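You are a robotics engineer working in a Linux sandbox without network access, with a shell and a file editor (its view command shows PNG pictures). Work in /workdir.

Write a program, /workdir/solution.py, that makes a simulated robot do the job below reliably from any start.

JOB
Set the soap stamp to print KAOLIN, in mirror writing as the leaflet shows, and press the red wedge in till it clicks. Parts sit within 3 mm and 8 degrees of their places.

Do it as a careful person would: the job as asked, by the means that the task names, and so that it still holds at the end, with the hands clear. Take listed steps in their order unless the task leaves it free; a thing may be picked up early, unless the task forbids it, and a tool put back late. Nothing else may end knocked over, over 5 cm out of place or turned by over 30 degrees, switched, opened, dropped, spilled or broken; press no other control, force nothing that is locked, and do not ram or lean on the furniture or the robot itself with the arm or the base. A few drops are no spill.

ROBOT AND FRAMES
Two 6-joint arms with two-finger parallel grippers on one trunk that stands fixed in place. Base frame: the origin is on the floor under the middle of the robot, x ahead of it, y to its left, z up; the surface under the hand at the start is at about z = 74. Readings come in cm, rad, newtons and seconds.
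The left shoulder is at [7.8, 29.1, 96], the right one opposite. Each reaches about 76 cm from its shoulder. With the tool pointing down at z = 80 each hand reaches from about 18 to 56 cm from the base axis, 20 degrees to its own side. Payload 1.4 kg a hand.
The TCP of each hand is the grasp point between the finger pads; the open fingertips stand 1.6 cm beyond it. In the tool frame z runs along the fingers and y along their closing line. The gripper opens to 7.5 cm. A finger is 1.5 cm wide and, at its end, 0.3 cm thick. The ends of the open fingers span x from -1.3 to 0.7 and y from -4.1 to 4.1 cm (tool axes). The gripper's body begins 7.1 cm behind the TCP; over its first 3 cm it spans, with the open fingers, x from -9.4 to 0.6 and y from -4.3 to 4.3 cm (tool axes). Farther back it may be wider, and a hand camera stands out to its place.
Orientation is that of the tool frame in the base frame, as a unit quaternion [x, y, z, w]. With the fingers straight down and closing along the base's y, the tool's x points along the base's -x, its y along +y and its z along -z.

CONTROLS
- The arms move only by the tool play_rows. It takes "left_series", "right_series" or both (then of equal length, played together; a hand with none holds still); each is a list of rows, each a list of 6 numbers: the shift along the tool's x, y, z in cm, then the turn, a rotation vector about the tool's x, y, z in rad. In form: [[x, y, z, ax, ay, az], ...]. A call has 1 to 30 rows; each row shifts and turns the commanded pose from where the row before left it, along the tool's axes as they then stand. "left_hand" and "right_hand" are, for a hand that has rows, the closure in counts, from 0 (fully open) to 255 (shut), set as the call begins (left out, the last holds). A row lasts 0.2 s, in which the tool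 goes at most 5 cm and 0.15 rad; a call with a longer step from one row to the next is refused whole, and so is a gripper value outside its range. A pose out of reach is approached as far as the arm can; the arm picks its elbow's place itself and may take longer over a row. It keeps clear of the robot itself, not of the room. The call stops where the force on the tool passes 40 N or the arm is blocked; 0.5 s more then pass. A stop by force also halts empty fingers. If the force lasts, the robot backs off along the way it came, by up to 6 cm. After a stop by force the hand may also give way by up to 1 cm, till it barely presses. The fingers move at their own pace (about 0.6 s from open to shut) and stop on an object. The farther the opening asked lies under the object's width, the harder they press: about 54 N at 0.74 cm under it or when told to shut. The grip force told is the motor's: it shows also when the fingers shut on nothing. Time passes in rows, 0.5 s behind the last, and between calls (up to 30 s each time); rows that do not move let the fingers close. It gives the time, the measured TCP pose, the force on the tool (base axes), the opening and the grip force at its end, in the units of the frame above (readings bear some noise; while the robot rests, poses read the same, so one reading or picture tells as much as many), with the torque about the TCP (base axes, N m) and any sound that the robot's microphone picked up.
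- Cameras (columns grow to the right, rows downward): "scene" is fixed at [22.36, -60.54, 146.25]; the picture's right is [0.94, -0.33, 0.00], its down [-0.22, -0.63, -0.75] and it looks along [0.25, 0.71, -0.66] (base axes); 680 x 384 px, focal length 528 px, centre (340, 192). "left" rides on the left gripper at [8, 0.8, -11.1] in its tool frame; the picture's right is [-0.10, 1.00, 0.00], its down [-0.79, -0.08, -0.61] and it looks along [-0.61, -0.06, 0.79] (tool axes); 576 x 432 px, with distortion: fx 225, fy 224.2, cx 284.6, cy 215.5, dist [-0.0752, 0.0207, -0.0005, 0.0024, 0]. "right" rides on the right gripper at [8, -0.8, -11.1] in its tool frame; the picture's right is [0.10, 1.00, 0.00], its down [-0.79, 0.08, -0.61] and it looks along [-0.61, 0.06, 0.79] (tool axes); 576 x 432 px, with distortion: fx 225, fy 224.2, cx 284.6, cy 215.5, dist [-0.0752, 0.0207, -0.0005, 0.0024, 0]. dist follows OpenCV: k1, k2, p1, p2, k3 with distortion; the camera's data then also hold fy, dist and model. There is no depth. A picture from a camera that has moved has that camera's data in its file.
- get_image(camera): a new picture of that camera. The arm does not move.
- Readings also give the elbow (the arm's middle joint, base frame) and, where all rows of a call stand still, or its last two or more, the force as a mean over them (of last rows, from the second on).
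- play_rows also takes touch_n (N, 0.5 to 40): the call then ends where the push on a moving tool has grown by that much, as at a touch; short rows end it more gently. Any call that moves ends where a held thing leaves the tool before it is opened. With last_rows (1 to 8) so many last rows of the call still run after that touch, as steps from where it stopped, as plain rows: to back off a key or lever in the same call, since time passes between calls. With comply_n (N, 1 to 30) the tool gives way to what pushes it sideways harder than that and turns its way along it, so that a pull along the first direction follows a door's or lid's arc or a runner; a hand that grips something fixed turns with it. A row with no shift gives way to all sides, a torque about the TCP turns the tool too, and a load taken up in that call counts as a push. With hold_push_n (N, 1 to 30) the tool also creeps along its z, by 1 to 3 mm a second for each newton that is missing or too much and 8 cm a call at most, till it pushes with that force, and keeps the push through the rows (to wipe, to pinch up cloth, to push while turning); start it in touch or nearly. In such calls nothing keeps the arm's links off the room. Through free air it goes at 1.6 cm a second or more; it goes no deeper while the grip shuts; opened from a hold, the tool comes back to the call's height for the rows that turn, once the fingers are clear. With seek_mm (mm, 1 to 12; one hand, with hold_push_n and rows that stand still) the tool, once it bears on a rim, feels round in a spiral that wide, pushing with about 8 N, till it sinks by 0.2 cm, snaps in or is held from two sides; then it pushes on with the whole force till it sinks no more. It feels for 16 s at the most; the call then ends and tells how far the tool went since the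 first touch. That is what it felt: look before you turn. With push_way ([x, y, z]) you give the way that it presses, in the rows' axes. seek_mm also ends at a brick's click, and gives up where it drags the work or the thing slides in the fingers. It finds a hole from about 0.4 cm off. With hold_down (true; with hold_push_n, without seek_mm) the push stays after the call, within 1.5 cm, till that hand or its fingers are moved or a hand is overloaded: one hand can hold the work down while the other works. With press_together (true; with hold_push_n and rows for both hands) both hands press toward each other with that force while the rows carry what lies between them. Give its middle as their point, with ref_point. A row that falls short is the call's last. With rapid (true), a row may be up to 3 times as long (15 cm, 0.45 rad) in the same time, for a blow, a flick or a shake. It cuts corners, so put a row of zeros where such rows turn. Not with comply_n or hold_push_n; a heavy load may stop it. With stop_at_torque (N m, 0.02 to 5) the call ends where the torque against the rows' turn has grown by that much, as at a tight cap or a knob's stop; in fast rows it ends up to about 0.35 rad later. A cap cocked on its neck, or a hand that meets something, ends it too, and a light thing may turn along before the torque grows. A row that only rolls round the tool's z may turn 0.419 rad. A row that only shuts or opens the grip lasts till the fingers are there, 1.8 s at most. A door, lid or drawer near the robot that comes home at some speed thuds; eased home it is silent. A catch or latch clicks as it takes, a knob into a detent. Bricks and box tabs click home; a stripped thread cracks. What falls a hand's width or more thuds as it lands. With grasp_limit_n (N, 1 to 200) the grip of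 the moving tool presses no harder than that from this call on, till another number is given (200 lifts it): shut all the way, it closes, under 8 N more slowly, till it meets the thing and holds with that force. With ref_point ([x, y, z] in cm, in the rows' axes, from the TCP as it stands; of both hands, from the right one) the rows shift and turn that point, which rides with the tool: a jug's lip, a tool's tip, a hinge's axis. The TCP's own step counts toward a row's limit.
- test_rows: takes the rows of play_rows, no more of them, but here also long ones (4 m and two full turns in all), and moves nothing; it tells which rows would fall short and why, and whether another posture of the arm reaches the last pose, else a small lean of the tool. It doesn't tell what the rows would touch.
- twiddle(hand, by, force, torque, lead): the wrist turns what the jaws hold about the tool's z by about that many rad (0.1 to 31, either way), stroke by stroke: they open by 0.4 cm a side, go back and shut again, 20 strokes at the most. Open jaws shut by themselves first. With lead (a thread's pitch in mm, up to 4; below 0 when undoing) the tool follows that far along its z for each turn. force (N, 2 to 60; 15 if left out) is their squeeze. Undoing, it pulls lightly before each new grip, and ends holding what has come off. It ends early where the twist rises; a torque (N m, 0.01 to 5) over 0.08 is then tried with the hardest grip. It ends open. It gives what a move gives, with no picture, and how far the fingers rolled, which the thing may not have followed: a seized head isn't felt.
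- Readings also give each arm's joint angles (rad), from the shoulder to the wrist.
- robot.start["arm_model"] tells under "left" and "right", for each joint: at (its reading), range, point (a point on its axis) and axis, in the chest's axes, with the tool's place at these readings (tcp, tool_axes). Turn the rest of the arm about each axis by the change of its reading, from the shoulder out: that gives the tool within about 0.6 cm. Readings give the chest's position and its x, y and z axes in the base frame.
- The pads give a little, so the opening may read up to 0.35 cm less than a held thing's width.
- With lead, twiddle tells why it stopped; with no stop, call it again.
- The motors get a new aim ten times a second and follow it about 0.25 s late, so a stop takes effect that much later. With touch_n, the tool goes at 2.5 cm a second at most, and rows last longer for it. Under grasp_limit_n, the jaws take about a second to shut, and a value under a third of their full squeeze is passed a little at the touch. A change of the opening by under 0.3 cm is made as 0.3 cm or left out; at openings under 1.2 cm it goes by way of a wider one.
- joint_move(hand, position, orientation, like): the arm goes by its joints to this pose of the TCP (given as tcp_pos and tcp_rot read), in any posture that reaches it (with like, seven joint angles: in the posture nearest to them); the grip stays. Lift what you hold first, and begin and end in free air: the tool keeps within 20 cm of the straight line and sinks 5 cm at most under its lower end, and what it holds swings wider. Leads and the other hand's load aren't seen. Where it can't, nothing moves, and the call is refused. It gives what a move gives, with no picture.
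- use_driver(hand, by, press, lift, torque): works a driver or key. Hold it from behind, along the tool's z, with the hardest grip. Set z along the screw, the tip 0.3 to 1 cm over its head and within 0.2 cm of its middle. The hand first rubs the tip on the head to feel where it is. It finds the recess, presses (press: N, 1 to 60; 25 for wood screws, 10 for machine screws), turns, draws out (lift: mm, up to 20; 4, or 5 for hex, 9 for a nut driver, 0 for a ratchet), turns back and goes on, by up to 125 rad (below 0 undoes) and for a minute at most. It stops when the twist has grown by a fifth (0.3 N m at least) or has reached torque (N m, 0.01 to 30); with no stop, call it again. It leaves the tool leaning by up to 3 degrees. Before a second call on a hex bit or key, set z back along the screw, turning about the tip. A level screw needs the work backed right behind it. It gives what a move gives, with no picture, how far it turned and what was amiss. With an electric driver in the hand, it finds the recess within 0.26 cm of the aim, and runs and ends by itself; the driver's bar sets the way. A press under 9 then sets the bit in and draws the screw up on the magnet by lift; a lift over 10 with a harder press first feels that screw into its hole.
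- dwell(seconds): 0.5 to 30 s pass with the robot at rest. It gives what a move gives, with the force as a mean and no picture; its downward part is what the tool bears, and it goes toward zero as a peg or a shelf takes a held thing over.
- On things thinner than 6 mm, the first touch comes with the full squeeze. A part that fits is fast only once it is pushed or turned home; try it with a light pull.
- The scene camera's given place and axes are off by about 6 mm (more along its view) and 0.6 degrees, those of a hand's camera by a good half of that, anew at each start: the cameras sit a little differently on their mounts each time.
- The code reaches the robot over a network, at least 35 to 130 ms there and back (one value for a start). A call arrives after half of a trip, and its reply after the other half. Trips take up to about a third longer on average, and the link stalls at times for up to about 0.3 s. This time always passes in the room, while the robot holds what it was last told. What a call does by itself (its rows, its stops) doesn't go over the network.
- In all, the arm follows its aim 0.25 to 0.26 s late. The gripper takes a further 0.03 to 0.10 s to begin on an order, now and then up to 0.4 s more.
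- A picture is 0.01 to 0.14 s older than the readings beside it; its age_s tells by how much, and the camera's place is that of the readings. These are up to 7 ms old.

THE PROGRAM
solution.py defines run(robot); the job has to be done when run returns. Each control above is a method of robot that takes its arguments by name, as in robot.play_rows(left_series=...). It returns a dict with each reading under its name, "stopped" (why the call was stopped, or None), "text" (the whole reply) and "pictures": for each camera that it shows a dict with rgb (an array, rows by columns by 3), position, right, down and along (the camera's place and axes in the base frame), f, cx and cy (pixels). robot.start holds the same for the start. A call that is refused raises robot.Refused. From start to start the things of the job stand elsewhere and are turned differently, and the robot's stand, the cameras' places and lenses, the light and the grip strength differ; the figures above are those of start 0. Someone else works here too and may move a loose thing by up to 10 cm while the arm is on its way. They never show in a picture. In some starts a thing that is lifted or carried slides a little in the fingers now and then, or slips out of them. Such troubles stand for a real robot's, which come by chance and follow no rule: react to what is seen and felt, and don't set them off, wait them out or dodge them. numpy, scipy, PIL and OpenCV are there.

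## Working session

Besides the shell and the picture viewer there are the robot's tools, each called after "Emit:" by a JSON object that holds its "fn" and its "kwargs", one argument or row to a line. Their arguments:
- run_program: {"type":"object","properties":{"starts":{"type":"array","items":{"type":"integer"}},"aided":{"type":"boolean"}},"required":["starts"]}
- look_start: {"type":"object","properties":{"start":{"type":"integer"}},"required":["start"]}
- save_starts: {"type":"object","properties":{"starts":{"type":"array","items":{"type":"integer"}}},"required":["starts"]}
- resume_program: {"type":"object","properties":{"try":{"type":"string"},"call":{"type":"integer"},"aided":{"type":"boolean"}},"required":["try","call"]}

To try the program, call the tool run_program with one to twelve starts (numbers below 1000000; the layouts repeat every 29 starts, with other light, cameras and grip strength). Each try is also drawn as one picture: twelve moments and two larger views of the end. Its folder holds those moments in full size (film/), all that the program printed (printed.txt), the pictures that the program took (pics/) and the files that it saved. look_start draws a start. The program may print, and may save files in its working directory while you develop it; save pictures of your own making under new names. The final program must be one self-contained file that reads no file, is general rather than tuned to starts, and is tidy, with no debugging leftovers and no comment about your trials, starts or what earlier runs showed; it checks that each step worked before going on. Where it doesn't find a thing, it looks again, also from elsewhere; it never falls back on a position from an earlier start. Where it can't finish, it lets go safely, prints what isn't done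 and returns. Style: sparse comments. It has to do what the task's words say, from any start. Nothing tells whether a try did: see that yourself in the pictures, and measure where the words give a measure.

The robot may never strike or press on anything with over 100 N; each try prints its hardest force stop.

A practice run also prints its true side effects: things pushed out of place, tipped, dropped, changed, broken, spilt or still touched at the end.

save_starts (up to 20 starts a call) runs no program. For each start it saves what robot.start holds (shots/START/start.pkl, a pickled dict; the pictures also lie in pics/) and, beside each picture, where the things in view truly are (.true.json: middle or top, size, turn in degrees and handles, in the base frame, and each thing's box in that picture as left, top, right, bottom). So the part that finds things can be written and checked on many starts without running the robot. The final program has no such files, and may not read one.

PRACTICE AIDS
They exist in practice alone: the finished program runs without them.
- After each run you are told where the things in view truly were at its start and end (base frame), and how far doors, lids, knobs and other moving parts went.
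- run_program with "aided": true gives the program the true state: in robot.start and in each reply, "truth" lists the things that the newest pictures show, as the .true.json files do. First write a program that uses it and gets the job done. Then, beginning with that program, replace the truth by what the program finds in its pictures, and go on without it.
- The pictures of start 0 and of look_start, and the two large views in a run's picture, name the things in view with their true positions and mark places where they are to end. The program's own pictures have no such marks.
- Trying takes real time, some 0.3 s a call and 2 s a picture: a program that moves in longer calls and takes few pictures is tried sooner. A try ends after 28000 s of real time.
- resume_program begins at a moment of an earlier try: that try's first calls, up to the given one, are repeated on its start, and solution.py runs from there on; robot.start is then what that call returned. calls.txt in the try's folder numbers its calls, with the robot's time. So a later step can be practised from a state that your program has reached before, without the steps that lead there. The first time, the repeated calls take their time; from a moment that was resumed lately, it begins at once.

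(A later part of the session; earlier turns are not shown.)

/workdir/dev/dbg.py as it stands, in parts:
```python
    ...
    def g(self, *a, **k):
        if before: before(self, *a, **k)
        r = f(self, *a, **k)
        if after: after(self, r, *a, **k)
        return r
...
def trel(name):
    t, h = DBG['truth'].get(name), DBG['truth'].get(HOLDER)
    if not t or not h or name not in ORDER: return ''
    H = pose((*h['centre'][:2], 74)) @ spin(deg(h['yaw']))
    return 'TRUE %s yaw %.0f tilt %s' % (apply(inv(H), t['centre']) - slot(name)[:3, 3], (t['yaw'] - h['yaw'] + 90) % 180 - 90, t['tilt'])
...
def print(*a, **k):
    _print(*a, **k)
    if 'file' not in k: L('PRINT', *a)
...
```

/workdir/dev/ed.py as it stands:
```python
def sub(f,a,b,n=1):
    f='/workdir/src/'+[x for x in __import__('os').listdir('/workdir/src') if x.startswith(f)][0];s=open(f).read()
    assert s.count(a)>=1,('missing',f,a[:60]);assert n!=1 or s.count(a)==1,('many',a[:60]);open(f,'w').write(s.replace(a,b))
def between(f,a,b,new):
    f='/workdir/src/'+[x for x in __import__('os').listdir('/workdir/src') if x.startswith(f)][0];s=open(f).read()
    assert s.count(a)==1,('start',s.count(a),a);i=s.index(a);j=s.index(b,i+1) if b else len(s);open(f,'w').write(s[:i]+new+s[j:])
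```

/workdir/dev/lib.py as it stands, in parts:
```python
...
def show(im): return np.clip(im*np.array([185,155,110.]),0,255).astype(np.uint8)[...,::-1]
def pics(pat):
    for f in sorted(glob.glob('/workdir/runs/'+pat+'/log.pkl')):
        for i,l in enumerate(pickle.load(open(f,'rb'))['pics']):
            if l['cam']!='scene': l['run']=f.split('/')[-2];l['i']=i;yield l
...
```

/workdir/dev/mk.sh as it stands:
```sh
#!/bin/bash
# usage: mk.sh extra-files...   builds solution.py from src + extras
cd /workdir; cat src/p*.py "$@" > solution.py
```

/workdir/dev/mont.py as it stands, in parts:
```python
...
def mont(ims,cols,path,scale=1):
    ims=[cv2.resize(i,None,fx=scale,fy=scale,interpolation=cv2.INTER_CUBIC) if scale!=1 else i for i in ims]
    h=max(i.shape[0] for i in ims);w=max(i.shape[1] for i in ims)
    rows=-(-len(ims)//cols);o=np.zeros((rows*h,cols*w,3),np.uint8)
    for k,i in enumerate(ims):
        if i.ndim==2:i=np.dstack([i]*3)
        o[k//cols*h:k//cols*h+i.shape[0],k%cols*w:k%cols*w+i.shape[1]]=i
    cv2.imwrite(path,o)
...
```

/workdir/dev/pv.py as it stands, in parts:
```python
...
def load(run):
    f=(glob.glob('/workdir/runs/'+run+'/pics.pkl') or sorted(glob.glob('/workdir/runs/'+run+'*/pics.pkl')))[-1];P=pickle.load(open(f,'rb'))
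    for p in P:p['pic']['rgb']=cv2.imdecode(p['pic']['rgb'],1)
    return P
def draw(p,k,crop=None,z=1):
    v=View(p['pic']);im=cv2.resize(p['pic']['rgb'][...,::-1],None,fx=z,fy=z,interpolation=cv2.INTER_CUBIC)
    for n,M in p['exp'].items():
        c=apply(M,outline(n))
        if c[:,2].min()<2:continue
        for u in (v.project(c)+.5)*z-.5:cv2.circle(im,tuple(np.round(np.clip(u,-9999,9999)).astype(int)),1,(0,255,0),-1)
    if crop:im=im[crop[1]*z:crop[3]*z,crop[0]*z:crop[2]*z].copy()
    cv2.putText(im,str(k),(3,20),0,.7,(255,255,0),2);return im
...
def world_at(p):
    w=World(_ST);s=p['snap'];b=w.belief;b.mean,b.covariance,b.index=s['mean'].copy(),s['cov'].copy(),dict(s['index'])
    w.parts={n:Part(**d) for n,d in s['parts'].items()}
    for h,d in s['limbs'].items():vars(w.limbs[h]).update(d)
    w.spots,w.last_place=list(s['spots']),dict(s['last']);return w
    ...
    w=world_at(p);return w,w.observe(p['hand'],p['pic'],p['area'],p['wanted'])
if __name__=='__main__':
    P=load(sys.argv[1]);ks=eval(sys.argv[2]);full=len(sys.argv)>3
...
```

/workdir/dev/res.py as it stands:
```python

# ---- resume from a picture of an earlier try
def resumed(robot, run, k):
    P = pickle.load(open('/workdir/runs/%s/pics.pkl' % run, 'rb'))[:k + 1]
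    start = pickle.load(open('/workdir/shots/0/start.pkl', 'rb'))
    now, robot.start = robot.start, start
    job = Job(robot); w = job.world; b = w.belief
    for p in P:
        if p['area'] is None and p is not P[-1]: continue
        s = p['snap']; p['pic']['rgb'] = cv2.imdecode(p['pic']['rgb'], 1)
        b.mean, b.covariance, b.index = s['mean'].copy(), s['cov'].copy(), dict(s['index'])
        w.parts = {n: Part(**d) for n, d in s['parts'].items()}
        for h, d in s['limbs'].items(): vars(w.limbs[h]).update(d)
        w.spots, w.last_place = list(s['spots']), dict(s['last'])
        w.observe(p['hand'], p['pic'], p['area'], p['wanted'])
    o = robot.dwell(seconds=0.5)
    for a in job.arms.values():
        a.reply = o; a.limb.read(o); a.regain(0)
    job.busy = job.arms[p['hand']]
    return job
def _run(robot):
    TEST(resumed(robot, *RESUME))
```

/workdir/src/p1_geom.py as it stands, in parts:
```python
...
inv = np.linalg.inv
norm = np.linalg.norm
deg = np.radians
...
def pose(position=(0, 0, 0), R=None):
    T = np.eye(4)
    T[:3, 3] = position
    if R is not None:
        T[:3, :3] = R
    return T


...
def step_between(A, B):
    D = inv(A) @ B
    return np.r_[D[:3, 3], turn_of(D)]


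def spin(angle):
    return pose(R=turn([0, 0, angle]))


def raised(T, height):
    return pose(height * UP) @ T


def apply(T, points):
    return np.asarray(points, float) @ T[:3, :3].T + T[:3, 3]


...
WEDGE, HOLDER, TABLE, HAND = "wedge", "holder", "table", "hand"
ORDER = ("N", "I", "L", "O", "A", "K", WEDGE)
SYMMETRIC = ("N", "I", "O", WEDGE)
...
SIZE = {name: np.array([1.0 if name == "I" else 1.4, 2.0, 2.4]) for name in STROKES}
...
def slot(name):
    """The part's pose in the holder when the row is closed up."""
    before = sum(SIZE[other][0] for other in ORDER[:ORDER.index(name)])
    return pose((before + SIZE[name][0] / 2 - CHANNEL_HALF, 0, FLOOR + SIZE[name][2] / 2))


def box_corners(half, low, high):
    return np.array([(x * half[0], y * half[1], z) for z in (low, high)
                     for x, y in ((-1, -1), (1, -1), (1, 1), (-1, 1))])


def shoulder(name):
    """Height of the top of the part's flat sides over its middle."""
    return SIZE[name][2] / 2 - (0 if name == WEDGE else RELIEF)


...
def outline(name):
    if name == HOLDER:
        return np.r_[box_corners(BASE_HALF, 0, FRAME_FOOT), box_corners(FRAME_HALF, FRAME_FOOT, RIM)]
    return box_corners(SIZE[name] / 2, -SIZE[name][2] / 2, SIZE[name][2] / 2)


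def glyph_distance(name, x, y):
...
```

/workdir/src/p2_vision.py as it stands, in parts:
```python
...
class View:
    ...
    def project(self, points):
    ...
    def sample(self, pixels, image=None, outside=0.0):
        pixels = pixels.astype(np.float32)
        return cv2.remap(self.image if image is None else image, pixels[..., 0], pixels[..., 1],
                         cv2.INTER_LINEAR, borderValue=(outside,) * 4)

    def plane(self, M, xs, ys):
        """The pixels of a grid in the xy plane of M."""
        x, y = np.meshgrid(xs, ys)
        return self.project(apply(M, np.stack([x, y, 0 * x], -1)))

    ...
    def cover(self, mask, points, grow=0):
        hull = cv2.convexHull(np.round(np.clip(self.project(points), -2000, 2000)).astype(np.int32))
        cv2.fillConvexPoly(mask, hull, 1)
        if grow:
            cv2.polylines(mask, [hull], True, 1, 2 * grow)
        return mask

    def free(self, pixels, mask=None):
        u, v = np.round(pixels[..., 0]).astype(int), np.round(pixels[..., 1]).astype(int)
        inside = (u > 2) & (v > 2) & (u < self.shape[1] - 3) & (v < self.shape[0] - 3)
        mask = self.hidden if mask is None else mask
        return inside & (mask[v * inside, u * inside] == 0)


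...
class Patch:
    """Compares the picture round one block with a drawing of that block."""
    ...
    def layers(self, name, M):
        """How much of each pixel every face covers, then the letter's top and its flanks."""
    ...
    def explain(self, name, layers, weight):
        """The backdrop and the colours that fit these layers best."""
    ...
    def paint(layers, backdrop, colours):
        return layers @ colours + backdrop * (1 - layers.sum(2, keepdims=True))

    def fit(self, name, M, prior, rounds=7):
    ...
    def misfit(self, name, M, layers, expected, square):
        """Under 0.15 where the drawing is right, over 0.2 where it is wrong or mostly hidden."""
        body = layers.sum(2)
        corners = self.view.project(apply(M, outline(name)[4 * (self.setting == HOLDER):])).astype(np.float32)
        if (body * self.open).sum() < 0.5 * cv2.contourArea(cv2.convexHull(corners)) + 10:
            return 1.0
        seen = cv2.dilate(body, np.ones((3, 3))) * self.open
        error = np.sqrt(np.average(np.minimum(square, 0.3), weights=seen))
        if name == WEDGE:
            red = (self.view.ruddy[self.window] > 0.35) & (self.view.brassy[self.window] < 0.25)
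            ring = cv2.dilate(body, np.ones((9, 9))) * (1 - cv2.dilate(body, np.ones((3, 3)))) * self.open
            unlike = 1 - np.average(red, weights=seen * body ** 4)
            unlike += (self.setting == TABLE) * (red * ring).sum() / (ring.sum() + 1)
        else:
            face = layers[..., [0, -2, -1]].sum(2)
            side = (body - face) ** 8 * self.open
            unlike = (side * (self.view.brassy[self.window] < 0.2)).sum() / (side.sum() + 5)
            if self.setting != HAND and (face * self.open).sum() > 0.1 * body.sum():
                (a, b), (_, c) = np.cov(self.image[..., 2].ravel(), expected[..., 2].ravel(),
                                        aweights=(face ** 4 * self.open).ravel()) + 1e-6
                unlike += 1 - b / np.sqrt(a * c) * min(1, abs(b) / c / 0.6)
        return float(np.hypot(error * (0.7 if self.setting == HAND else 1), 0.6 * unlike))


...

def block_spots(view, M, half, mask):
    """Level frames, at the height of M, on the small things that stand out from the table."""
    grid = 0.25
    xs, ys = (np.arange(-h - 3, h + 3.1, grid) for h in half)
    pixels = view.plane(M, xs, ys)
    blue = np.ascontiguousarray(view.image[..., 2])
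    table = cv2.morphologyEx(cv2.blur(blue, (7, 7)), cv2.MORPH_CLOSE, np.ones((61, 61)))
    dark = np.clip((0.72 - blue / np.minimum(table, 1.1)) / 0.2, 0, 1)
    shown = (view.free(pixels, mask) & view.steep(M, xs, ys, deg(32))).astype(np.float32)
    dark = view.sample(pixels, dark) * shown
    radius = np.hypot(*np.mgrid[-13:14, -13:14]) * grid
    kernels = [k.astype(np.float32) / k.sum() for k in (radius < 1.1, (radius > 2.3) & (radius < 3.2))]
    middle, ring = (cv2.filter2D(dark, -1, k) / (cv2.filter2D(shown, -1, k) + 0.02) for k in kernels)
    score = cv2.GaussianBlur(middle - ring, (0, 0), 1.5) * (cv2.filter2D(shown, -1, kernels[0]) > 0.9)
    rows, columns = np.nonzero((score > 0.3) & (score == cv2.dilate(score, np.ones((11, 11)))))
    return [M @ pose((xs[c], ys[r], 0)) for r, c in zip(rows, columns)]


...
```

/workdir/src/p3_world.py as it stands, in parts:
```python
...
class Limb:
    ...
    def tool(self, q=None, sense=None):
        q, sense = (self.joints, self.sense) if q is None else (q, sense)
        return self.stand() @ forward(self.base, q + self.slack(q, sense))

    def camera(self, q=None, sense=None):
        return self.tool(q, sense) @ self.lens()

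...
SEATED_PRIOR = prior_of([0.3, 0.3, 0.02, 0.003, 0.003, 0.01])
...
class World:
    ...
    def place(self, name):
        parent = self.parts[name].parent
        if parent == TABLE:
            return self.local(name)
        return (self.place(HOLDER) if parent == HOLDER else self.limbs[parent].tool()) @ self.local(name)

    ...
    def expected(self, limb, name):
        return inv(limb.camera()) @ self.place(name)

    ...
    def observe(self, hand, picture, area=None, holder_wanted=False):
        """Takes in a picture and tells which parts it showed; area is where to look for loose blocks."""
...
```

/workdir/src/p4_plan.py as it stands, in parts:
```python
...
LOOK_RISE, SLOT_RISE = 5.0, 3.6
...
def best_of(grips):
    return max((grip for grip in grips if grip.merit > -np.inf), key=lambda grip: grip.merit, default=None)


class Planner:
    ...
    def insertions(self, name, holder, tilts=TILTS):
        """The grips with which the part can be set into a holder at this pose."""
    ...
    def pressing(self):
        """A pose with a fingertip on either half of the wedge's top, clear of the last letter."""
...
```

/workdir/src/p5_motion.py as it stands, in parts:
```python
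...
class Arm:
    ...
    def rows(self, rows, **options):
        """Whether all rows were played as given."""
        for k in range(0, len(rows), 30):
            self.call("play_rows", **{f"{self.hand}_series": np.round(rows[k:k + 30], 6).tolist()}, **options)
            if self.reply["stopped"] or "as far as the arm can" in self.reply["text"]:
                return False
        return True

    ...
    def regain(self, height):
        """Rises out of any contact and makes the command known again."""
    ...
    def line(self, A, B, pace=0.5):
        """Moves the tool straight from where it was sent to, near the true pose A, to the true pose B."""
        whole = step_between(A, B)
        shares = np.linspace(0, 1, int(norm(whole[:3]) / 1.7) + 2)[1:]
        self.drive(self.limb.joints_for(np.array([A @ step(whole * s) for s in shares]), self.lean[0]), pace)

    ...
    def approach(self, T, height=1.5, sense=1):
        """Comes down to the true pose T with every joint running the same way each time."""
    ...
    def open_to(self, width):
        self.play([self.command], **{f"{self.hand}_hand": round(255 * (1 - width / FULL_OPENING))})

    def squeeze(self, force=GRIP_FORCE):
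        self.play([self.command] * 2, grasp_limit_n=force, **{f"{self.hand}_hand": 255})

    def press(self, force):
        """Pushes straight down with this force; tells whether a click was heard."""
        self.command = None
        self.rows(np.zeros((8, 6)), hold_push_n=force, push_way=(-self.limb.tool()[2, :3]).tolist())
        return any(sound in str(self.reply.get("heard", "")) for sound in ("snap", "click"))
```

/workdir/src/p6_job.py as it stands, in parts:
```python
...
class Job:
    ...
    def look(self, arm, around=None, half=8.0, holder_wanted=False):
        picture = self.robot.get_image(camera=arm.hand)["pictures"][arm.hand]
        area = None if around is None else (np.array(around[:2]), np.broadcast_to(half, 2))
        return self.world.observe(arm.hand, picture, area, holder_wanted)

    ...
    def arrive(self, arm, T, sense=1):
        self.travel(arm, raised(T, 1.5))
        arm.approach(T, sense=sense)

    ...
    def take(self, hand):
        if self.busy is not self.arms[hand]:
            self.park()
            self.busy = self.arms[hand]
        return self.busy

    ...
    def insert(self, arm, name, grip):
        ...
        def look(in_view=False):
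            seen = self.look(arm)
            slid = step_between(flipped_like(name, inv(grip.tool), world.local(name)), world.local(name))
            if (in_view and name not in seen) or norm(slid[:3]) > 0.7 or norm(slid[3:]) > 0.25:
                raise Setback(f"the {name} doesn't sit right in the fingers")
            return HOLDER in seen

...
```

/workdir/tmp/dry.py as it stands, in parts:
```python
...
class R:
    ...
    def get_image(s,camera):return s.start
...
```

Emit:
{"fn": "resume_program", "kwargs": {
  "try": "022_start8",
  "call": 441,
  "aided": true
}}

```text
start 8: the program ran to its end; ended at 1064 s after 28 calls; force stops 0; side effects: none; picture: runs/023_start8/film.png
truly, at the start (base frame, cm): stamp holder middle [46.1, 5.7, 75.8], turned -128.0 degrees; letter n block middle [57.4, 16.1, 75.2], turned 39.0 degrees; letter i block middle [57.5, -3.7, 75.2], turned 98.0 degrees; letter l block middle [34.1, -11.8, 75.2], turned -5.0 degrees; letter o block middle [45.2, -15.3, 75.2], turned -52.0 degrees; letter a block middle [60.2, 23.0, 75.2], turned -107.0 degrees; letter k block middle [34.7, -0.4, 75.2], turned -106.0 degrees; lock wedge middle [60.4, 5.8, 75.0], turned 13.0 degrees; stand post middle [52.3, 47.5, 82.8], turned -90.0 degrees; letter e block middle [54.8, -8.0, 75.2], turned -90.0 degrees; mould tube middle [58.3, -26.0, 80.0], turned -90.0 degrees; clamp knob middle [52.3, 40.5, 75.0], turned -90.0 degrees; silicone end plug middle [52.8, -35.0, 75.0], turned -90.0 degrees; battery pack middle [52.3, 33.0, 76.2], turned -90.0 degrees; letter t block middle [48.3, 15.0, 75.2], turned -90.0 degrees; holder arm middle [60.3, 43.3, 74.7], turned -180.0 degrees
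truly, at the end (base frame, cm): stamp holder middle [46.2, 5.7, 75.8], turned -128.0 degrees; letter n block middle [48.7, 8.8, 77.9], turned 52.0 degrees; letter i block middle [47.9, 7.9, 77.9], turned -128.0 degrees; letter l block middle [47.2, 7.0, 77.9], turned -128.0 degrees; letter o block middle [46.3, 5.9, 77.9], turned 52.0 degrees; letter a block middle [45.5, 4.8, 77.9], turned -129.0 degrees; letter k block middle [44.5, 3.7, 77.9], turned -129.0 degrees; lock wedge middle [43.6, 2.5, 77.9], turned -128.0 degrees; letter t block middle [48.3, 15.0, 75.2], turned -90.0 degrees; letter e block middle [54.8, -8.0, 75.2], turned -90.0 degrees; battery pack middle [52.3, 33.0, 76.2], turned -90.0 degrees; mould tube middle [58.3, -26.0, 80.0], turned -90.0 degrees; silicone end plug middle [52.8, -35.0, 75.0], turned -90.0 degrees; kaolin dose jar middle [61.3, 31.5, 76.7], turned -90.0 degrees; clamp knob middle [52.3, 40.5, 75.0], turned -90.0 degrees; oats dose jar middle [69.8, 31.5, 76.7], turned -90.0 degrees
the wedge didn't click
-0.15] rel [ 7.78 -1.01  2.01] [ -1.  -0. -39.] TRUE [0.06 0.   0.15] yaw -1 tilt 0
  999   pic 36 l hw h:0.09 
  999   pic 37 l hw w:0.08 h:0.06  grip [-0.03  0.05  2.99] rel [ 7.78 -0.81  2.24] [-0.  0.  0.] TRUE [0.06 0.   0.15] yaw -1 tilt 0
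  999   pic 38 l hw h:0.00 
  999   pic 39 l hw w:0.05 h:0.14  grip [-0.15 -0.04  0.56] rel [ 0.9  -6.35  2.32] [ 0. -0. -0.] TRUE [0.06 0.   0.15] yaw -1 tilt 0
  999   pic 40 l h h:0.00 
  999   pic 41 l Thw h:0.01 
  999   pic 42 l h h:0.07 
  999   pic 43 l hw h:0.10 
  999   pic 44 l h h:0.01 
 1029   approach [ 0.09  0.11 -0.2 ] bias [-4 -2 -2  4 -6 -1]
 1029   pic 45 l h h:0.16 
 1035   approach [-0.06  0.07 -0.08] bias [-5  0 -8  8 -6 -1]
 1035   pic 46 l h h:0.19 
 1039   approach [ 0.   -0.05 -0.03] bias [-4 -2 -5  6 -6 -2]
 1039   pic 47 l h h:0.19 
 1042   approach [-0.02 -0.01 -0.03] bias [-5 -3 -4  6 -8 -2]
 1042   pic 48 l h h:0.20 
 1044   line [ 0.   0.  -1.1] err [0.02 0.07 0.37] F [0.2, -0.4, 4.3]
 1046   press 12 False [42.8   2.59 80.56] [-0.7, 1.1, 10.7] TRUE [0.06 0.   0.05] yaw -1 tilt 6
 1048   press 20 False [42.8   2.6  80.38] [-3.3, 1.6, 18.3] TRUE [0.06 0.   0.05] yaw -1 tilt 7
 1050   press 26 False [42.81  2.58 80.26] [-4.1, 1.9, 25.4] TRUE [-0.    0.08  0.05] yaw -1 tilt 7
 1053   press 30 False [42.81  2.6  80.15] [-5.2, 3.5, 28.9] TRUE [-0.    0.08  0.05] yaw -1 tilt 8
 1055   press 30 False [42.72  2.66 79.87] [-6.3, 2.4, 29.4] TRUE [-0.    0.08  0.05] yaw 0 tilt 8
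 1064 PRINT the wedge didn't click

calls 28 pics 49 time 1064.1 cpu 21
```

```bash
cd /workdir && ls runs/023_start8 runs/023_start8/film; python3 - <<'E'
import sys;sys.path.insert(0,'/workdir/dev')
from pv import *
P=load('023_start8')
o=[draw(P[k],k,(185,70,385,270),3) for k in (45,48)]
mont(o,2,'tmp/a.png',1)
E
```

```text
runs/023_start8:
calls.txt
film
film.png
log.txt
pics
pics.pkl
printed.txt
solution.py

runs/023_start8/film:
00_0s.png
01_48s.png
02_88s.png
03_129s.png
04_187s.png
05_267s.png
06_337s.png
07_469s.png
08_644s.png
09_801s.png
10_942s.png
11_1064s.png
```

View /workdir/tmp/a.png

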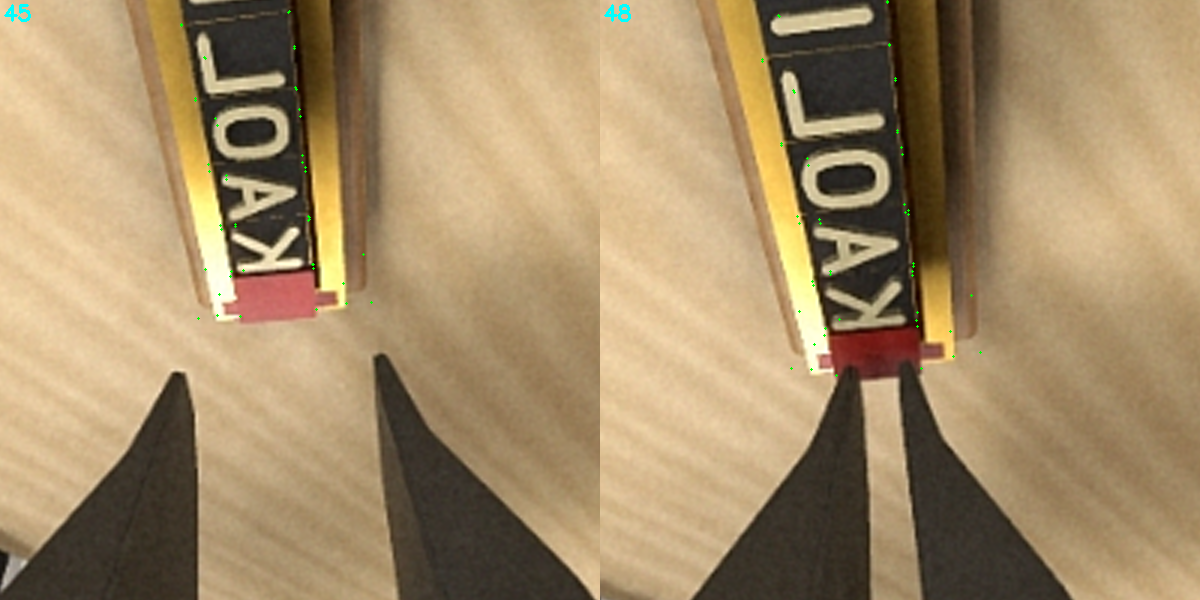

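```bash
cd /workdir && cat > tmp/x.py <<'E'
RESUME=('022_start8',118)
def TEST(job):
    w=job.world;grip=job.planner.pressing();arm=job.take(grip.hand)
    print(grip.tool)
    def target(h,dx=0,dy=0): return raised(w.place(HOLDER)@pose((dx,dy,0))@slot(WEDGE)@grip.tool,h)
    job.arrive(arm,target(SLOT_RISE));job.look(arm);arm.open_to(.9)
    for dx,dy in ((0,0),(.25,0),(-.25,0),(-.45,0),(0,.25),(0,-.25)):
        for _ in range(2):arm.approach(target(1,dx,dy));job.look(arm)
        arm.line(target(1,dx,dy),target(-.1,dx,dy))
        a=trel(WEDGE)
        r=arm.press(11)
        e=step_between(w.place(HOLDER)@slot(WEDGE),arm.limb.tool()@inv(grip.tool))
        print(dx,dy,r,a,trel(WEDGE),e[:3],np.degrees(e[3:]),w.place(HOLDER)[:3,:3].T@arm.reply['left_wrist_force'])
        cv2.imwrite('p%s_%s.png'%(dx,dy),job.robot.get_image(camera='left')['pictures']['left']['rgb'][110:230,230:350,::-1])
        arm.regain(1.5)
E
dev/mk.sh dev/dbg.py dev/res.py tmp/x.py
```

```text
(no output)
```

Emit:
{"fn": "resume_program", "kwargs": {
  "try": "022_start8",
  "call": 441,
  "aided": true
}}

```text
start 8: the program ran to its end; ended at 1128 s after 76 calls; force stops 0; side effects: none; picture: runs/024_start8/film.png
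truly, at the start (base frame, cm): stamp holder middle [46.1, 5.7, 75.8], turned -128.0 degrees; letter n block middle [57.4, 16.1, 75.2], turned 39.0 degrees; letter i block middle [57.5, -3.7, 75.2], turned 98.0 degrees; letter l block middle [34.1, -11.8, 75.2], turned -5.0 degrees; letter o block middle [45.2, -15.3, 75.2], turned -52.0 degrees; letter a block middle [60.2, 23.0, 75.2], turned -107.0 degrees; letter k block middle [34.7, -0.4, 75.2], turned -106.0 degrees; lock wedge middle [60.4, 5.8, 75.0], turned 13.0 degrees; stand post middle [52.3, 47.5, 82.8], turned -90.0 degrees; letter e block middle [54.8, -8.0, 75.2], turned -90.0 degrees; mould tube middle [58.3, -26.0, 80.0], turned -90.0 degrees; clamp knob middle [52.3, 40.5, 75.0], turned -90.0 degrees; silicone end plug middle [52.8, -35.0, 75.0], turned -90.0 degrees; battery pack middle [52.3, 33.0, 76.2], turned -90.0 degrees; letter t block middle [48.3, 15.0, 75.2], turned -90.0 degrees; holder arm middle [60.3, 43.3, 74.7], turned -180.0 degrees
truly, at the end (base frame, cm): stamp holder middle [46.1, 5.7, 75.8], turned -128.0 degrees; letter n block middle [48.7, 8.9, 77.9], turned 52.0 degrees; letter i block middle [47.9, 7.9, 77.9], turned -128.0 degrees; letter l block middle [47.2, 7.0, 77.9], turned -128.0 degrees; letter o block middle [46.3, 5.9, 77.9], turned 52.0 degrees; letter a block middle [45.4, 4.8, 77.9], turned -128.0 degrees; letter k block middle [44.5, 3.7, 77.9], turned -128.0 degrees; lock wedge middle [43.6, 2.5, 77.9], turned -127.0 degrees; letter t block middle [48.3, 15.0, 75.2], turned -90.0 degrees; letter e block middle [54.8, -8.0, 75.2], turned -90.0 degrees; battery pack middle [52.3, 33.0, 76.2], turned -90.0 degrees; mould tube middle [58.3, -26.0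, 80.0], turned -90.0 degrees; kaolin dose jar middle [61.3, 31.5, 76.7], turned -90.0 degrees; silicone end plug middle [52.8, -35.0, 75.0], turned -90.0 degrees; clamp knob middle [52.3, 40.5, 75.0], turned -90.0 degrees; oats dose jar middle [69.8, 31.5, 76.7], turned -90.0 degrees
[[-0.98  0.    0.17  0.08]
 [ 0.    1.    0.    0.  ]
 [-0.17  0.   -0.98  2.72]
 [ 0.    0.    0.    1.  ]]
0 0 False TRUE [0.06 0.   0.15] yaw -1 tilt 3 TRUE [0.06 0.   0.05] yaw -1 tilt 6 [-0.14  0.04  0.13] [0.18 0.11 0.15] [-0.03 -0.23 10.8 ]
0.25 0 False TRUE [0.06 0.   0.15] yaw 0 tilt 1 TRUE [0.06 0.   0.15] yaw 0 tilt 2 [0.22 0.04 0.16] [0.17 0.06 0.08] [ 0.01 -1.09 10.71]
-0.25 0 False TRUE [0.06 0.   0.15] yaw 0 tilt 5 TRUE [0.06 0.   0.05] yaw -1 tilt 7 [-0.39 -0.    0.09] [0.19 0.07 0.03] [ 0.59  0.27 11.2 ]
-0.45 0 False TRUE [0.06 0.   0.15] yaw 1 tilt 0 TRUE [0.06 0.   0.15] yaw 1 tilt 1 [-0.51 -0.06  0.15] [-0.05  0.1  -0.01] [-0.46  0.47 12.5 ]
0 0.25 False TRUE [0.06 0.   0.15] yaw 1 tilt 1 TRUE [-0.    0.08  0.05] yaw 0 tilt 6 [-0.13  0.23  0.11] [ 0.08  0.32 -0.1 ] [ 0.1  0.4 11.4]
0 -0.25 False TRUE [0.06 0.   0.15] yaw 0 tilt 2 TRUE [-0.    0.08  0.05] yaw 0 tilt 6 [-0.15 -0.19  0.11] [0.05 0.26 0.16] [-1.08  1.24 10.99]
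calls 76 pics 58 time 1127.6 cpu 21
```

```bash
cd /workdir && cat > tmp/x.py <<'E'
RESUME=('022_start8',118)
def TEST(job):
    w=job.world;gs=job.planner.insertions(WEDGE,w.place(HOLDER))
    tl=lambda g:round(np.degrees(np.arctan2(-g.tool[2,0],-g.tool[2,2])))
    print([(g.hand[0],tl(g),round(g.tool[0,0]),round(g.merit,1)) for g in gs])
    gs=[g for g in gs if g.hand=='left'];gs.sort(key=tl)
    for grip,fs in ((best_of(gs),(11,)),(gs[-1],(11,16,20,26,30))):
        arm=job.take(grip.hand)
        def target(h): return raised(w.place(HOLDER)@slot(WEDGE)@grip.tool,h+.2)
        arm.open_to(3.3);job.arrive(arm,target(SLOT_RISE));job.look(arm)
        for _ in range(2):arm.approach(target(1.5));job.look(arm)
        arm.line(target(1.5),target(0));arm.squeeze(200);print(arm.limb.opening,arm.reply['left_grasp_force'],trel(WEDGE))
        for f in fs:
            r=arm.press(f)
            e=step_between(w.place(HOLDER)@slot(WEDGE),arm.limb.tool()@inv(grip.tool))
            print(tl(grip),f,r,trel(WEDGE),e[:3],np.degrees(e[3:]),w.place(HOLDER)[:3,:3].T@arm.reply['left_wrist_force'])
            if r:break
        arm.rows(np.zeros((5,6)),hold_push_n=2,push_way=(-arm.limb.tool()[2, :3]).tolist())
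        print('eased',arm.reply['left_wrist_force'])
        arm.rows(np.zeros((2,6)),left_hand=143);print(arm.reply['left_wrist_force'],arm.limb.tool()[2,3]-target(0)[2,3])
        arm.regain(3)
E
dev/mk.sh dev/dbg.py dev/res.py tmp/x.py
```

```text
(no output)
```

Emit:
{"fn": "resume_program", "kwargs": {
  "try": "022_start8",
  "call": 441,
  "aided": true
}}

```text
start 8: the program ran to its end; ended at 1086 s after 42 calls; force stops 0; side effects: none; picture: runs/025_start8/film.png
truly, at the start (base frame, cm): stamp holder middle [46.1, 5.7, 75.8], turned -128.0 degrees; letter n block middle [57.4, 16.1, 75.2], turned 39.0 degrees; letter i block middle [57.5, -3.7, 75.2], turned 98.0 degrees; letter l block middle [34.1, -11.8, 75.2], turned -5.0 degrees; letter o block middle [45.2, -15.3, 75.2], turned -52.0 degrees; letter a block middle [60.2, 23.0, 75.2], turned -107.0 degrees; letter k block middle [34.7, -0.4, 75.2], turned -106.0 degrees; lock wedge middle [60.4, 5.8, 75.0], turned 13.0 degrees; stand post middle [52.3, 47.5, 82.8], turned -90.0 degrees; letter e block middle [54.8, -8.0, 75.2], turned -90.0 degrees; mould tube middle [58.3, -26.0, 80.0], turned -90.0 degrees; clamp knob middle [52.3, 40.5, 75.0], turned -90.0 degrees; silicone end plug middle [52.8, -35.0, 75.0], turned -90.0 degrees; battery pack middle [52.3, 33.0, 76.2], turned -90.0 degrees; letter t block middle [48.3, 15.0, 75.2], turned -90.0 degrees; holder arm middle [60.3, 43.3, 74.7], turned -180.0 degrees
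truly, at the end (base frame, cm): stamp holder middle [46.2, 5.7, 75.8], turned -128.0 degrees; letter n block middle [48.7, 8.9, 77.9], turned 52.0 degrees; letter i block middle [47.9, 7.9, 77.9], turned -128.0 degrees; letter l block middle [47.2, 7.0, 77.9], turned -128.0 degrees; letter o block middle [46.3, 5.9, 77.9], turned 52.0 degrees; letter a block middle [45.5, 4.8, 77.9], turned -128.0 degrees; letter k block middle [44.6, 3.7, 77.9], turned -128.0 degrees; lock wedge middle [43.6, 2.5, 77.8], turned -130.0 degrees; letter t block middle [48.3, 15.0, 75.2], turned -90.0 degrees; letter e block middle [54.8, -8.0, 75.2], turned -90.0 degrees; battery pack middle [52.3, 33.0, 76.2], turned -90.0 degrees; mould tube middle [58.3, -26.0, 80.0], turned -90.0 degrees; silicone end plug middle [52.8, -35.0, 75.0], turned -90.0 degrees; kaolin dose jar middle [61.3, 31.5, 76.7], turned -90.0 degrees; clamp knob middle [52.3, 40.5, 75.0], turned -90.0 degrees; column mould base middle [59.8, -50.0, 82.5], turned -90.0 degrees
[('l', -12, -1, np.float64(4.1)), ('l', 0, -1, np.float64(4.8)), ('l', 10, -1, np.float64(5.0)), ('l', 20, -1, np.float64(4.9)), ('l', 30, -1, np.float64(4.2)), ('l', 38, -1, np.float64(3.2)), ('l', 44, -1, np.float64(2.2)), ('l', -12, 1, np.float64(2.5)), ('l', 0, 1, np.float64(3.7)), ('l', 10, 1, np.float64(4.0)), ('l', 20, 1, np.float64(3.9)), ('l', 30, 1, np.float64(3.5)), ('l', 38, 1, np.float64(2.9)), ('l', 44, 1, np.float64(2.3)), ('r', 10, 1, np.float64(3.8)), ('r', 20, 1, np.float64(3.9)), ('r', 30, 1, np.float64(3.5)), ('r', 38, 1, np.float64(2.9)), ('r', 44, 1, np.float64(2.4))]
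1.9 58.0 TRUE [0.06 0.   0.15] yaw 0 tilt 0
10 11 False TRUE [0.14 0.06 0.15] yaw 0 tilt 0 [ 0.03 -0.09  0.04] [-0.17 -0.34  0.08] [ 1.03 -2.2  10.11]
eased [-1.2, 0.6, 9.0]
[0.6, -1.0, 6.6] -0.23804168399995262
1.87 58.1 TRUE [-0.02 -0.06  0.15] yaw 0 tilt 1
44 11 False TRUE [-0.02 -0.06  0.15] yaw 0 tilt 1 [-0.06  0.06  0.11] [ 0.01  0.76 -0.67] [2.71 0.16 9.5 ]
44 16 False TRUE [-0.02 -0.06  0.05] yaw -1 tilt 2 [-0.05  0.02 -0.01] [ 0.01  1.75 -1.31] [ 2.76 -3.1  13.12]
44 20 True TRUE [0.06 0.   0.05] yaw -2 tilt 2 [ 0.06  0.01 -0.16] [ 0.02  2.04 -1.7 ] [ 3.62 -3.02 19.12]
eased [-3.4, -1.6, 12.6]
[-0.3, 0.1, 8.4] -0.24649529611942
calls 42 pics 51 time 1085.8 cpu 18
```

```bash
cd /workdir && cat runs/0[12]*/log.txt | grep -o "heard: [a-z ,]*" | sort | uniq -c; cat > dev/x8.py <<'E'
from pv import *
def cost(w,limb,name,local):
    view=w.view;M=inv(limb.camera())@w.place(HOLDER)@local
    top=box_corners(SIZE[name]/2+.05,shoulder(name),SIZE[name][2]/2)
    if not view.free(view.project(apply(M,top))).all() or norm(M[:3,3])>36:return None
    mask=view.hidden|(1-view.cover(np.zeros_like(view.hidden),apply(M,top),2))
    pt=Patch(view,name,M,10,mask,HOLDER);f=pt.fit(name,M,SEATED_PRIOR,10);return f,pt,norm(M[:3,3])
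if __name__=='__main__':
  R=[];o=[]
  for run in sys.argv[1:]:
    P=load(run)
    for k,p in enumerate(P[:125]):
        inh=[n for n in ORDER if p['parents'].get(n)==HOLDER]
        if not inh or p['hand'] in p['parents'].values() or HOLDER not in p['exp'] or norm(p['exp'][HOLDER][:3,3])>36:continue
        w=world_at(p);seen=w.observe(p['hand'],p['pic']);limb=w.limbs[p['hand']]
        if HOLDER not in seen:continue
        for n in ORDER[:len(inh)+1][-3:]:
            for kind,S in (('true' if n in inh else 'empty',slot(n)),)+((('flip',slot(n)@spin(np.pi)),) if n in inh and n not in SYMMETRIC else ()):
                r=cost(w,limb,n,S)
                if r is None:continue
                f,pt,d=r;R.append((kind,n,f.cost,d,run,k))
                if (kind=='true' and f.cost>.22 or kind!='true' and f.cost<.3):
                    L=pt.layers(n,f.pose);b,c,u=pt.explain(n,L,pt.open);im=cv2.resize(show(np.hstack([pt.image,pt.paint(L,b,c)])*1.3),(200,100),interpolation=cv2.INTER_CUBIC).copy()
                    cv2.putText(im,'%s %s %.2f %s:%d'%(kind,n[0],f.cost,run[9:],k),(2,12),0,.45,(0,255,0),1);o.append(im)
  for kind in('true','empty','flip'):
    for wd in(0,1):
        c=[r[2] for r in R if r[0]==kind and (r[1]==WEDGE)==wd]
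        if c:print(kind,'wedge' if wd else 'letter',len(c),np.percentile(c,[0,5,50,90,97,100]))
  if o:mont(o[:30],6,'tmp/a.png')
E
python3 dev/x8.py 022_start8 022_start7 022_start5 022_start2 022_start10 020_start3
```

```text
      3 heard: snap
true letter 134 [0.063 0.076 0.29  0.664 0.912 1.084]
true wedge 11 [0.048 0.051 0.27  0.342 0.368 0.379]
empty letter 56 [0.391 0.588 0.639 0.726 1.153 1.33 ]
empty wedge 13 [0.379 0.393 0.516 0.661 0.694 0.713]
flip letter 68 [0.282 0.407 0.814 1.128 1.215 1.238]
```

View /workdir/tmp/a.png

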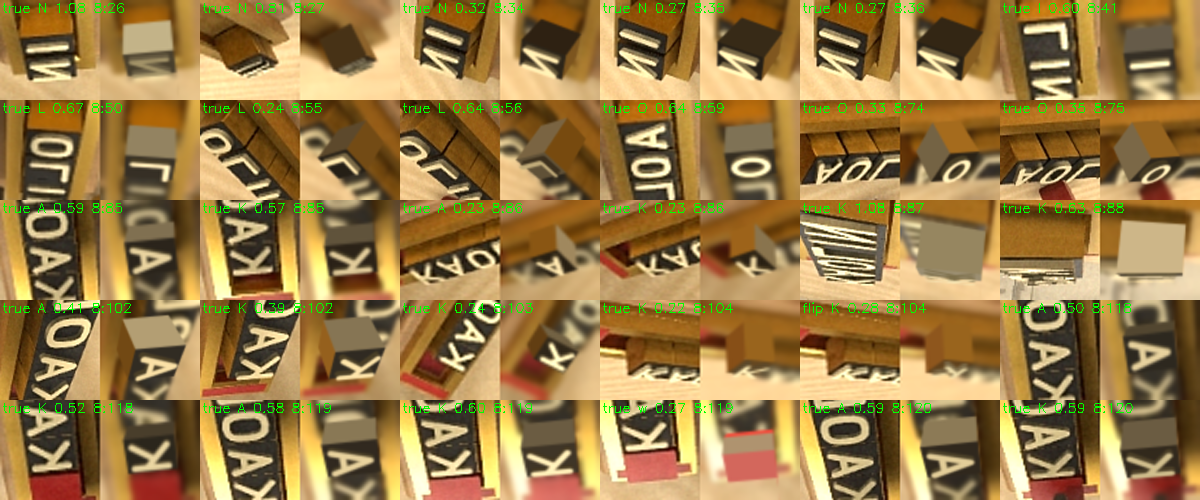

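```bash
cd /workdir && cat > tmp/e.py <<'E'
import sys;sys.path.insert(0,'/workdir/dev')
from ed import *
sub('p2','side = (body - face) ** 8 * self.open','side = (body - face) ** 8 * self.open * (self.setting != HOLDER)')
E
python3 tmp/e.py; sed -i 's/or norm(M\[:3,3\])>36:return None/or norm(M[:3,3])>36 or name==WEDGE or inv(M)[2,3]-1<.4*norm(M[:3,3]):return None/' dev/x8.py; python3 dev/x8.py 022_start8 022_start7 022_start5 022_start2 022_start10 020_start3
```

```text
true letter 118 [0.063 0.074 0.149 0.265 0.454 0.613]
empty letter 50 [0.581 0.595 0.636 0.682 0.731 0.819]
flip letter 62 [0.333 0.379 0.598 0.727 0.81  0.855]
```

View /workdir/tmp/a.png

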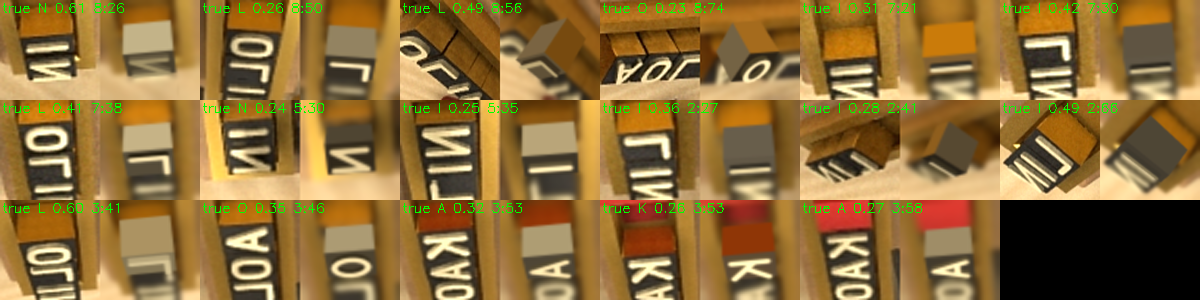

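```bash
cd /workdir && cat > tmp/e.py <<'E'
import sys;sys.path.insert(0,'/workdir/dev')
from ed import *
sub('p2','side = (body - face) ** 8 * self.open * (self.setting != HOLDER)','side = (body - face) ** 8 * self.open')
sub('p2','''def block_spots(view, M, half, mask):''','''def letter_in_row(view, name, M):
    """Where the letter's top shows best in the channel near M, and how well from 0 to 1."""
    grid, half = 0.05, round(SIZE[name][0] * 10) - 1
    xs, ys = np.arange(-half - 9, half + 25) * grid, np.arange(-24, 25) * grid
    top = M @ pose((0, 0, SIZE[name][2] / 2 - 0.05))
    image = view.sample(view.plane(top, xs, ys))[..., 2]
    x, y = np.meshgrid(np.arange(-half, half + 1) * grid, np.arange(-18, 19) * grid)
    shape = np.clip(0.5 - glyph_distance(name, x, y) / 0.24, 0, 1).astype(np.float32)
    _, score, _, (column, row) = cv2.minMaxLoc(cv2.matchTemplate(image, shape, cv2.TM_CCOEFF_NORMED))
    return M @ pose((xs[column + half], ys[row + 18], 0)), score


def block_spots(view, M, half, mask):''')
E
python3 tmp/e.py; cat > dev/x8.py <<'E'
from pv import *
R=[];o=[]
for run in sys.argv[1:]:
    P=load(run)
    for k,p in enumerate(P[:125]):
        inh=[n for n in ORDER if p['parents'].get(n)==HOLDER]
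        if not inh or p['hand'] in p['parents'].values() or HOLDER not in p['exp'] or norm(p['exp'][HOLDER][:3,3])>36:continue
        w=world_at(p);seen=w.observe(p['hand'],p['pic']);limb=w.limbs[p['hand']];v=w.view
        if HOLDER not in seen:continue
        for n in ORDER[:min(6,len(inh)+1)]:
            for kind,S in (('true' if n in inh else 'empty',slot(n)),)+((('flip',slot(n)@spin(np.pi)),) if n in inh and n not in SYMMETRIC else ()):
                M=w.expected(limb,HOLDER)@S
                if not v.free(v.project(apply(M,outline(n)[4:]))).all() or inv(M)[2,3]-1<.4*norm(M[:3,3]):continue
                F,s=letter_in_row(v,n,M);d=(inv(M)@F)[:2,3];t,h=p['truth'].get(n),p['truth'].get(HOLDER)
                e=apply(inv(pose((*h['centre'][:2],74))@spin(deg(h['yaw']))),t['centre'])-slot(n)[:3,3] if t else np.zeros(3)
                R.append((kind,n,s,*(d-e[:2]),run,k))
for kind in('true','empty','flip'):
    for n in ORDER:
        c=np.array([r[2:5] for r in R if r[0]==kind and r[1]==n])
        if len(c):print(kind,n,len(c),np.percentile(c[:,0],[0,5,50,95,100]).round(2),*((np.percentile(c[:,1],[0,5,50,95,100]).round(2),) if kind=='true' else ()))
print([r for r in R if r[0]=='true' and (r[2]<.7 or abs(r[3])>.4)])
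E
python3 dev/x8.py 022_start8 022_start7 022_start5 022_start2 022_start10 020_start3 022_start4 | sed 's/np.float64//g'
```

```text
true N 68 [0.47 0.67 0.86 0.93 0.95] [-0.47 -0.37 -0.1   0.19  0.4 ]
true I 59 [0.78 0.82 0.91 0.96 0.97] [-0.39 -0.31 -0.08  0.11  0.21]
true L 44 [0.67 0.74 0.93 0.97 0.97] [-0.4  -0.35 -0.1   0.1   0.25]
true O 32 [0.52 0.67 0.9  0.93 0.95] [-0.34 -0.3  -0.03  0.1   0.13]
true A 25 [0.7  0.8  0.94 0.97 0.97] [-0.23 -0.23  0.01  0.06  0.11]
true K 19 [0.83 0.84 0.92 0.96 0.97] [-0.21 -0.21  0.01  0.09  0.09]
empty I 12 [0.01 0.03 0.2  0.42 0.51]
empty L 13 [-0.02 -0.    0.3   0.54  0.56]
empty O 16 [0.   0.02 0.25 0.39 0.42]
empty A 6 [0.05 0.06 0.15 0.47 0.47]
empty K 9 [-0.03  0.02  0.27  0.45  0.46]
flip L 44 [0.45 0.52 0.58 0.69 0.77]
flip A 25 [0.28 0.28 0.33 0.4  0.42]
flip K 19 [0.32 0.35 0.43 0.55 0.55]
[('true', 'N', 0.8648942112922668, (-0.4680129755050171), (-0.0614763105072601), '022_start8', 50), ('true', 'L', 0.6690322160720825, (-0.2387256203462771), (0.25078301678406945), '022_start8', 56), ('true', 'O', 0.5972756743431091, (-0.1884338524674325), (0.22119892463932445), '022_start8', 56), ('true', 'N', 0.8802621960639954, (-0.4180129755050128), (-0.011476310507259724), '022_start8', 59), ('true', 'N', 0.6161771416664124, (-0.2988792092150643), (-0.17842990312277962), '022_start2', 41), ('true', 'N', 0.6509323120117188, (0.33103776335686064), (-0.027102590113593283), '020_start3', 41), ('true', 'O', 0.517932653427124, (-0.03477543111533432), (-0.27483114679845855), '020_start3', 54), ('true', 'N', 0.8087669014930725, (-0.4189622366431358), (-0.02710259011359273), '020_start3', 58), ('true', 'N', 0.47015276551246643, (0.39971092467119895), (-0.048686077389389126), '022_start4', 22), ('true', 'N', 0.466743528842926, (0.39971092467119895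), (-0.04868607738938735), '022_start4', 23)]
```

```bash
cd /workdir && cat > dev/st.py <<'E'
from pv import *
def tp(t,z=None): return pose((*t['centre'][:2],z or t['centre'][2]))@spin(deg(t['yaw']))
for d in sorted(glob.glob('/workdir/runs/'+sys.argv[1]+'*')):
    P=pickle.load(open(d+'/pics.pkl','rb'));R={}
    for p in P:
        n=[n for n,q in p['parents'].items() if q==p['hand']]
        if not n or HOLDER not in p['exp'] or n[0] not in p['truth']:continue
        n=n[0];E=inv(p['exp'][HOLDER])@p['exp'][n];e=E[:3,3]-slot(n)[:3,3]
        if norm(e[:2])>1.2 or e[2]>2:continue
        H=tp(p['truth'][HOLDER],74);t=apply(inv(H),p['truth'][n]['centre'])-slot(n)[:3,3]
        side='row' if inv(p['exp'][HOLDER])[0,3]<slot(n)[0,3] else 'far'
        eh=inv(H)[:3,:3]@((p['camera']@p['exp'][HOLDER])[:3,3]-H[:3,3])
        R.setdefault(p['hand'][0]+side,[]).append(np.r_[e-t,eh])
    for k,v in R.items():print(d[-11:],k,len(v),'est-true',np.mean(v,0)[:3].round(2),'sd',np.std(v,0)[:3].round(2),'holder err',np.mean(v,0)[3:].round(2))
E
python3 dev/st.py 02[02]
```

```text
/020_start0 lfar 6 est-true [ 0.   -0.01  0.16] sd [0.08 0.02 0.05] holder err [ 0.56 -0.04 -0.  ]
/020_start1 rrow 2 est-true [ 0.03 -0.03  0.1 ] sd [0.11 0.03 0.24] holder err [-0.01  0.21 -0.  ]
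/020_start2 lfar 5 est-true [ 0.08 -0.04  0.21] sd [0.06 0.04 0.12] holder err [-0.21 -0.08 -0.  ]
/020_start3 lfar 9 est-true [-0.06  0.    0.11] sd [0.07 0.04 0.11] holder err [ 0.21  0.35 -0.  ]
022_start10 lfar 11 est-true [0.01 0.02 0.2 ] sd [0.14 0.03 0.19] holder err [-0.84  0.68 -0.  ]
022_start10 lrow 1 est-true [0.23 0.03 0.04] sd [0. 0. 0.] holder err [-0.77  0.68 -0.  ]
/022_start2 lfar 6 est-true [ 0.02 -0.01  0.13] sd [0.03 0.02 0.09] holder err [-0.2  -0.14 -0.  ]
/022_start2 rrow 10 est-true [0.22 0.01 0.07] sd [0.06 0.03 0.05] holder err [-0.3  -0.22 -0.  ]
/022_start4 lrow 1 est-true [ 0.28 -0.04 -0.07] sd [0. 0. 0.] holder err [-0.6   0.18 -0.01]
/022_start4 rrow 10 est-true [ 0.32 -0.02  0.17] sd [0.11 0.04 0.06] holder err [-0.55  0.19 -0.02]
/022_start5 lfar 8 est-true [-0.15 -0.06 -0.22] sd [0.05 0.04 0.05] holder err [ 0.06  0.68 -0.01]
/022_start5 lrow 6 est-true [ 0.24 -0.02 -0.07] sd [0.08 0.02 0.08] holder err [ 0.08  0.71 -0.01]
/022_start7 lfar 9 est-true [-0.14  0.05  0.02] sd [0.08 0.03 0.06] holder err [-0.09 -0.47 -0.01]
/022_start8 lfar 9 est-true [-0.13  0.03  0.02] sd [0.07 0.04 0.08] holder err [ 0.6  -0.7  -0.01]
/022_start8 lrow 18 est-true [ 0.07  0.01 -0.08] sd [0.06 0.04 0.07] holder err [ 0.51 -0.65 -0.01]
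/022_start8 rfar 2 est-true [-0.33 -0.04  0.07] sd [0.   0.01 0.  ] holder err [ 0.65 -0.65 -0.01]
/022_start9 lrow 2 est-true [ 0.1  -0.05  0.05] sd [0.02 0.04 0.  ] holder err [ 0.19 -0.9  -0.01]
```

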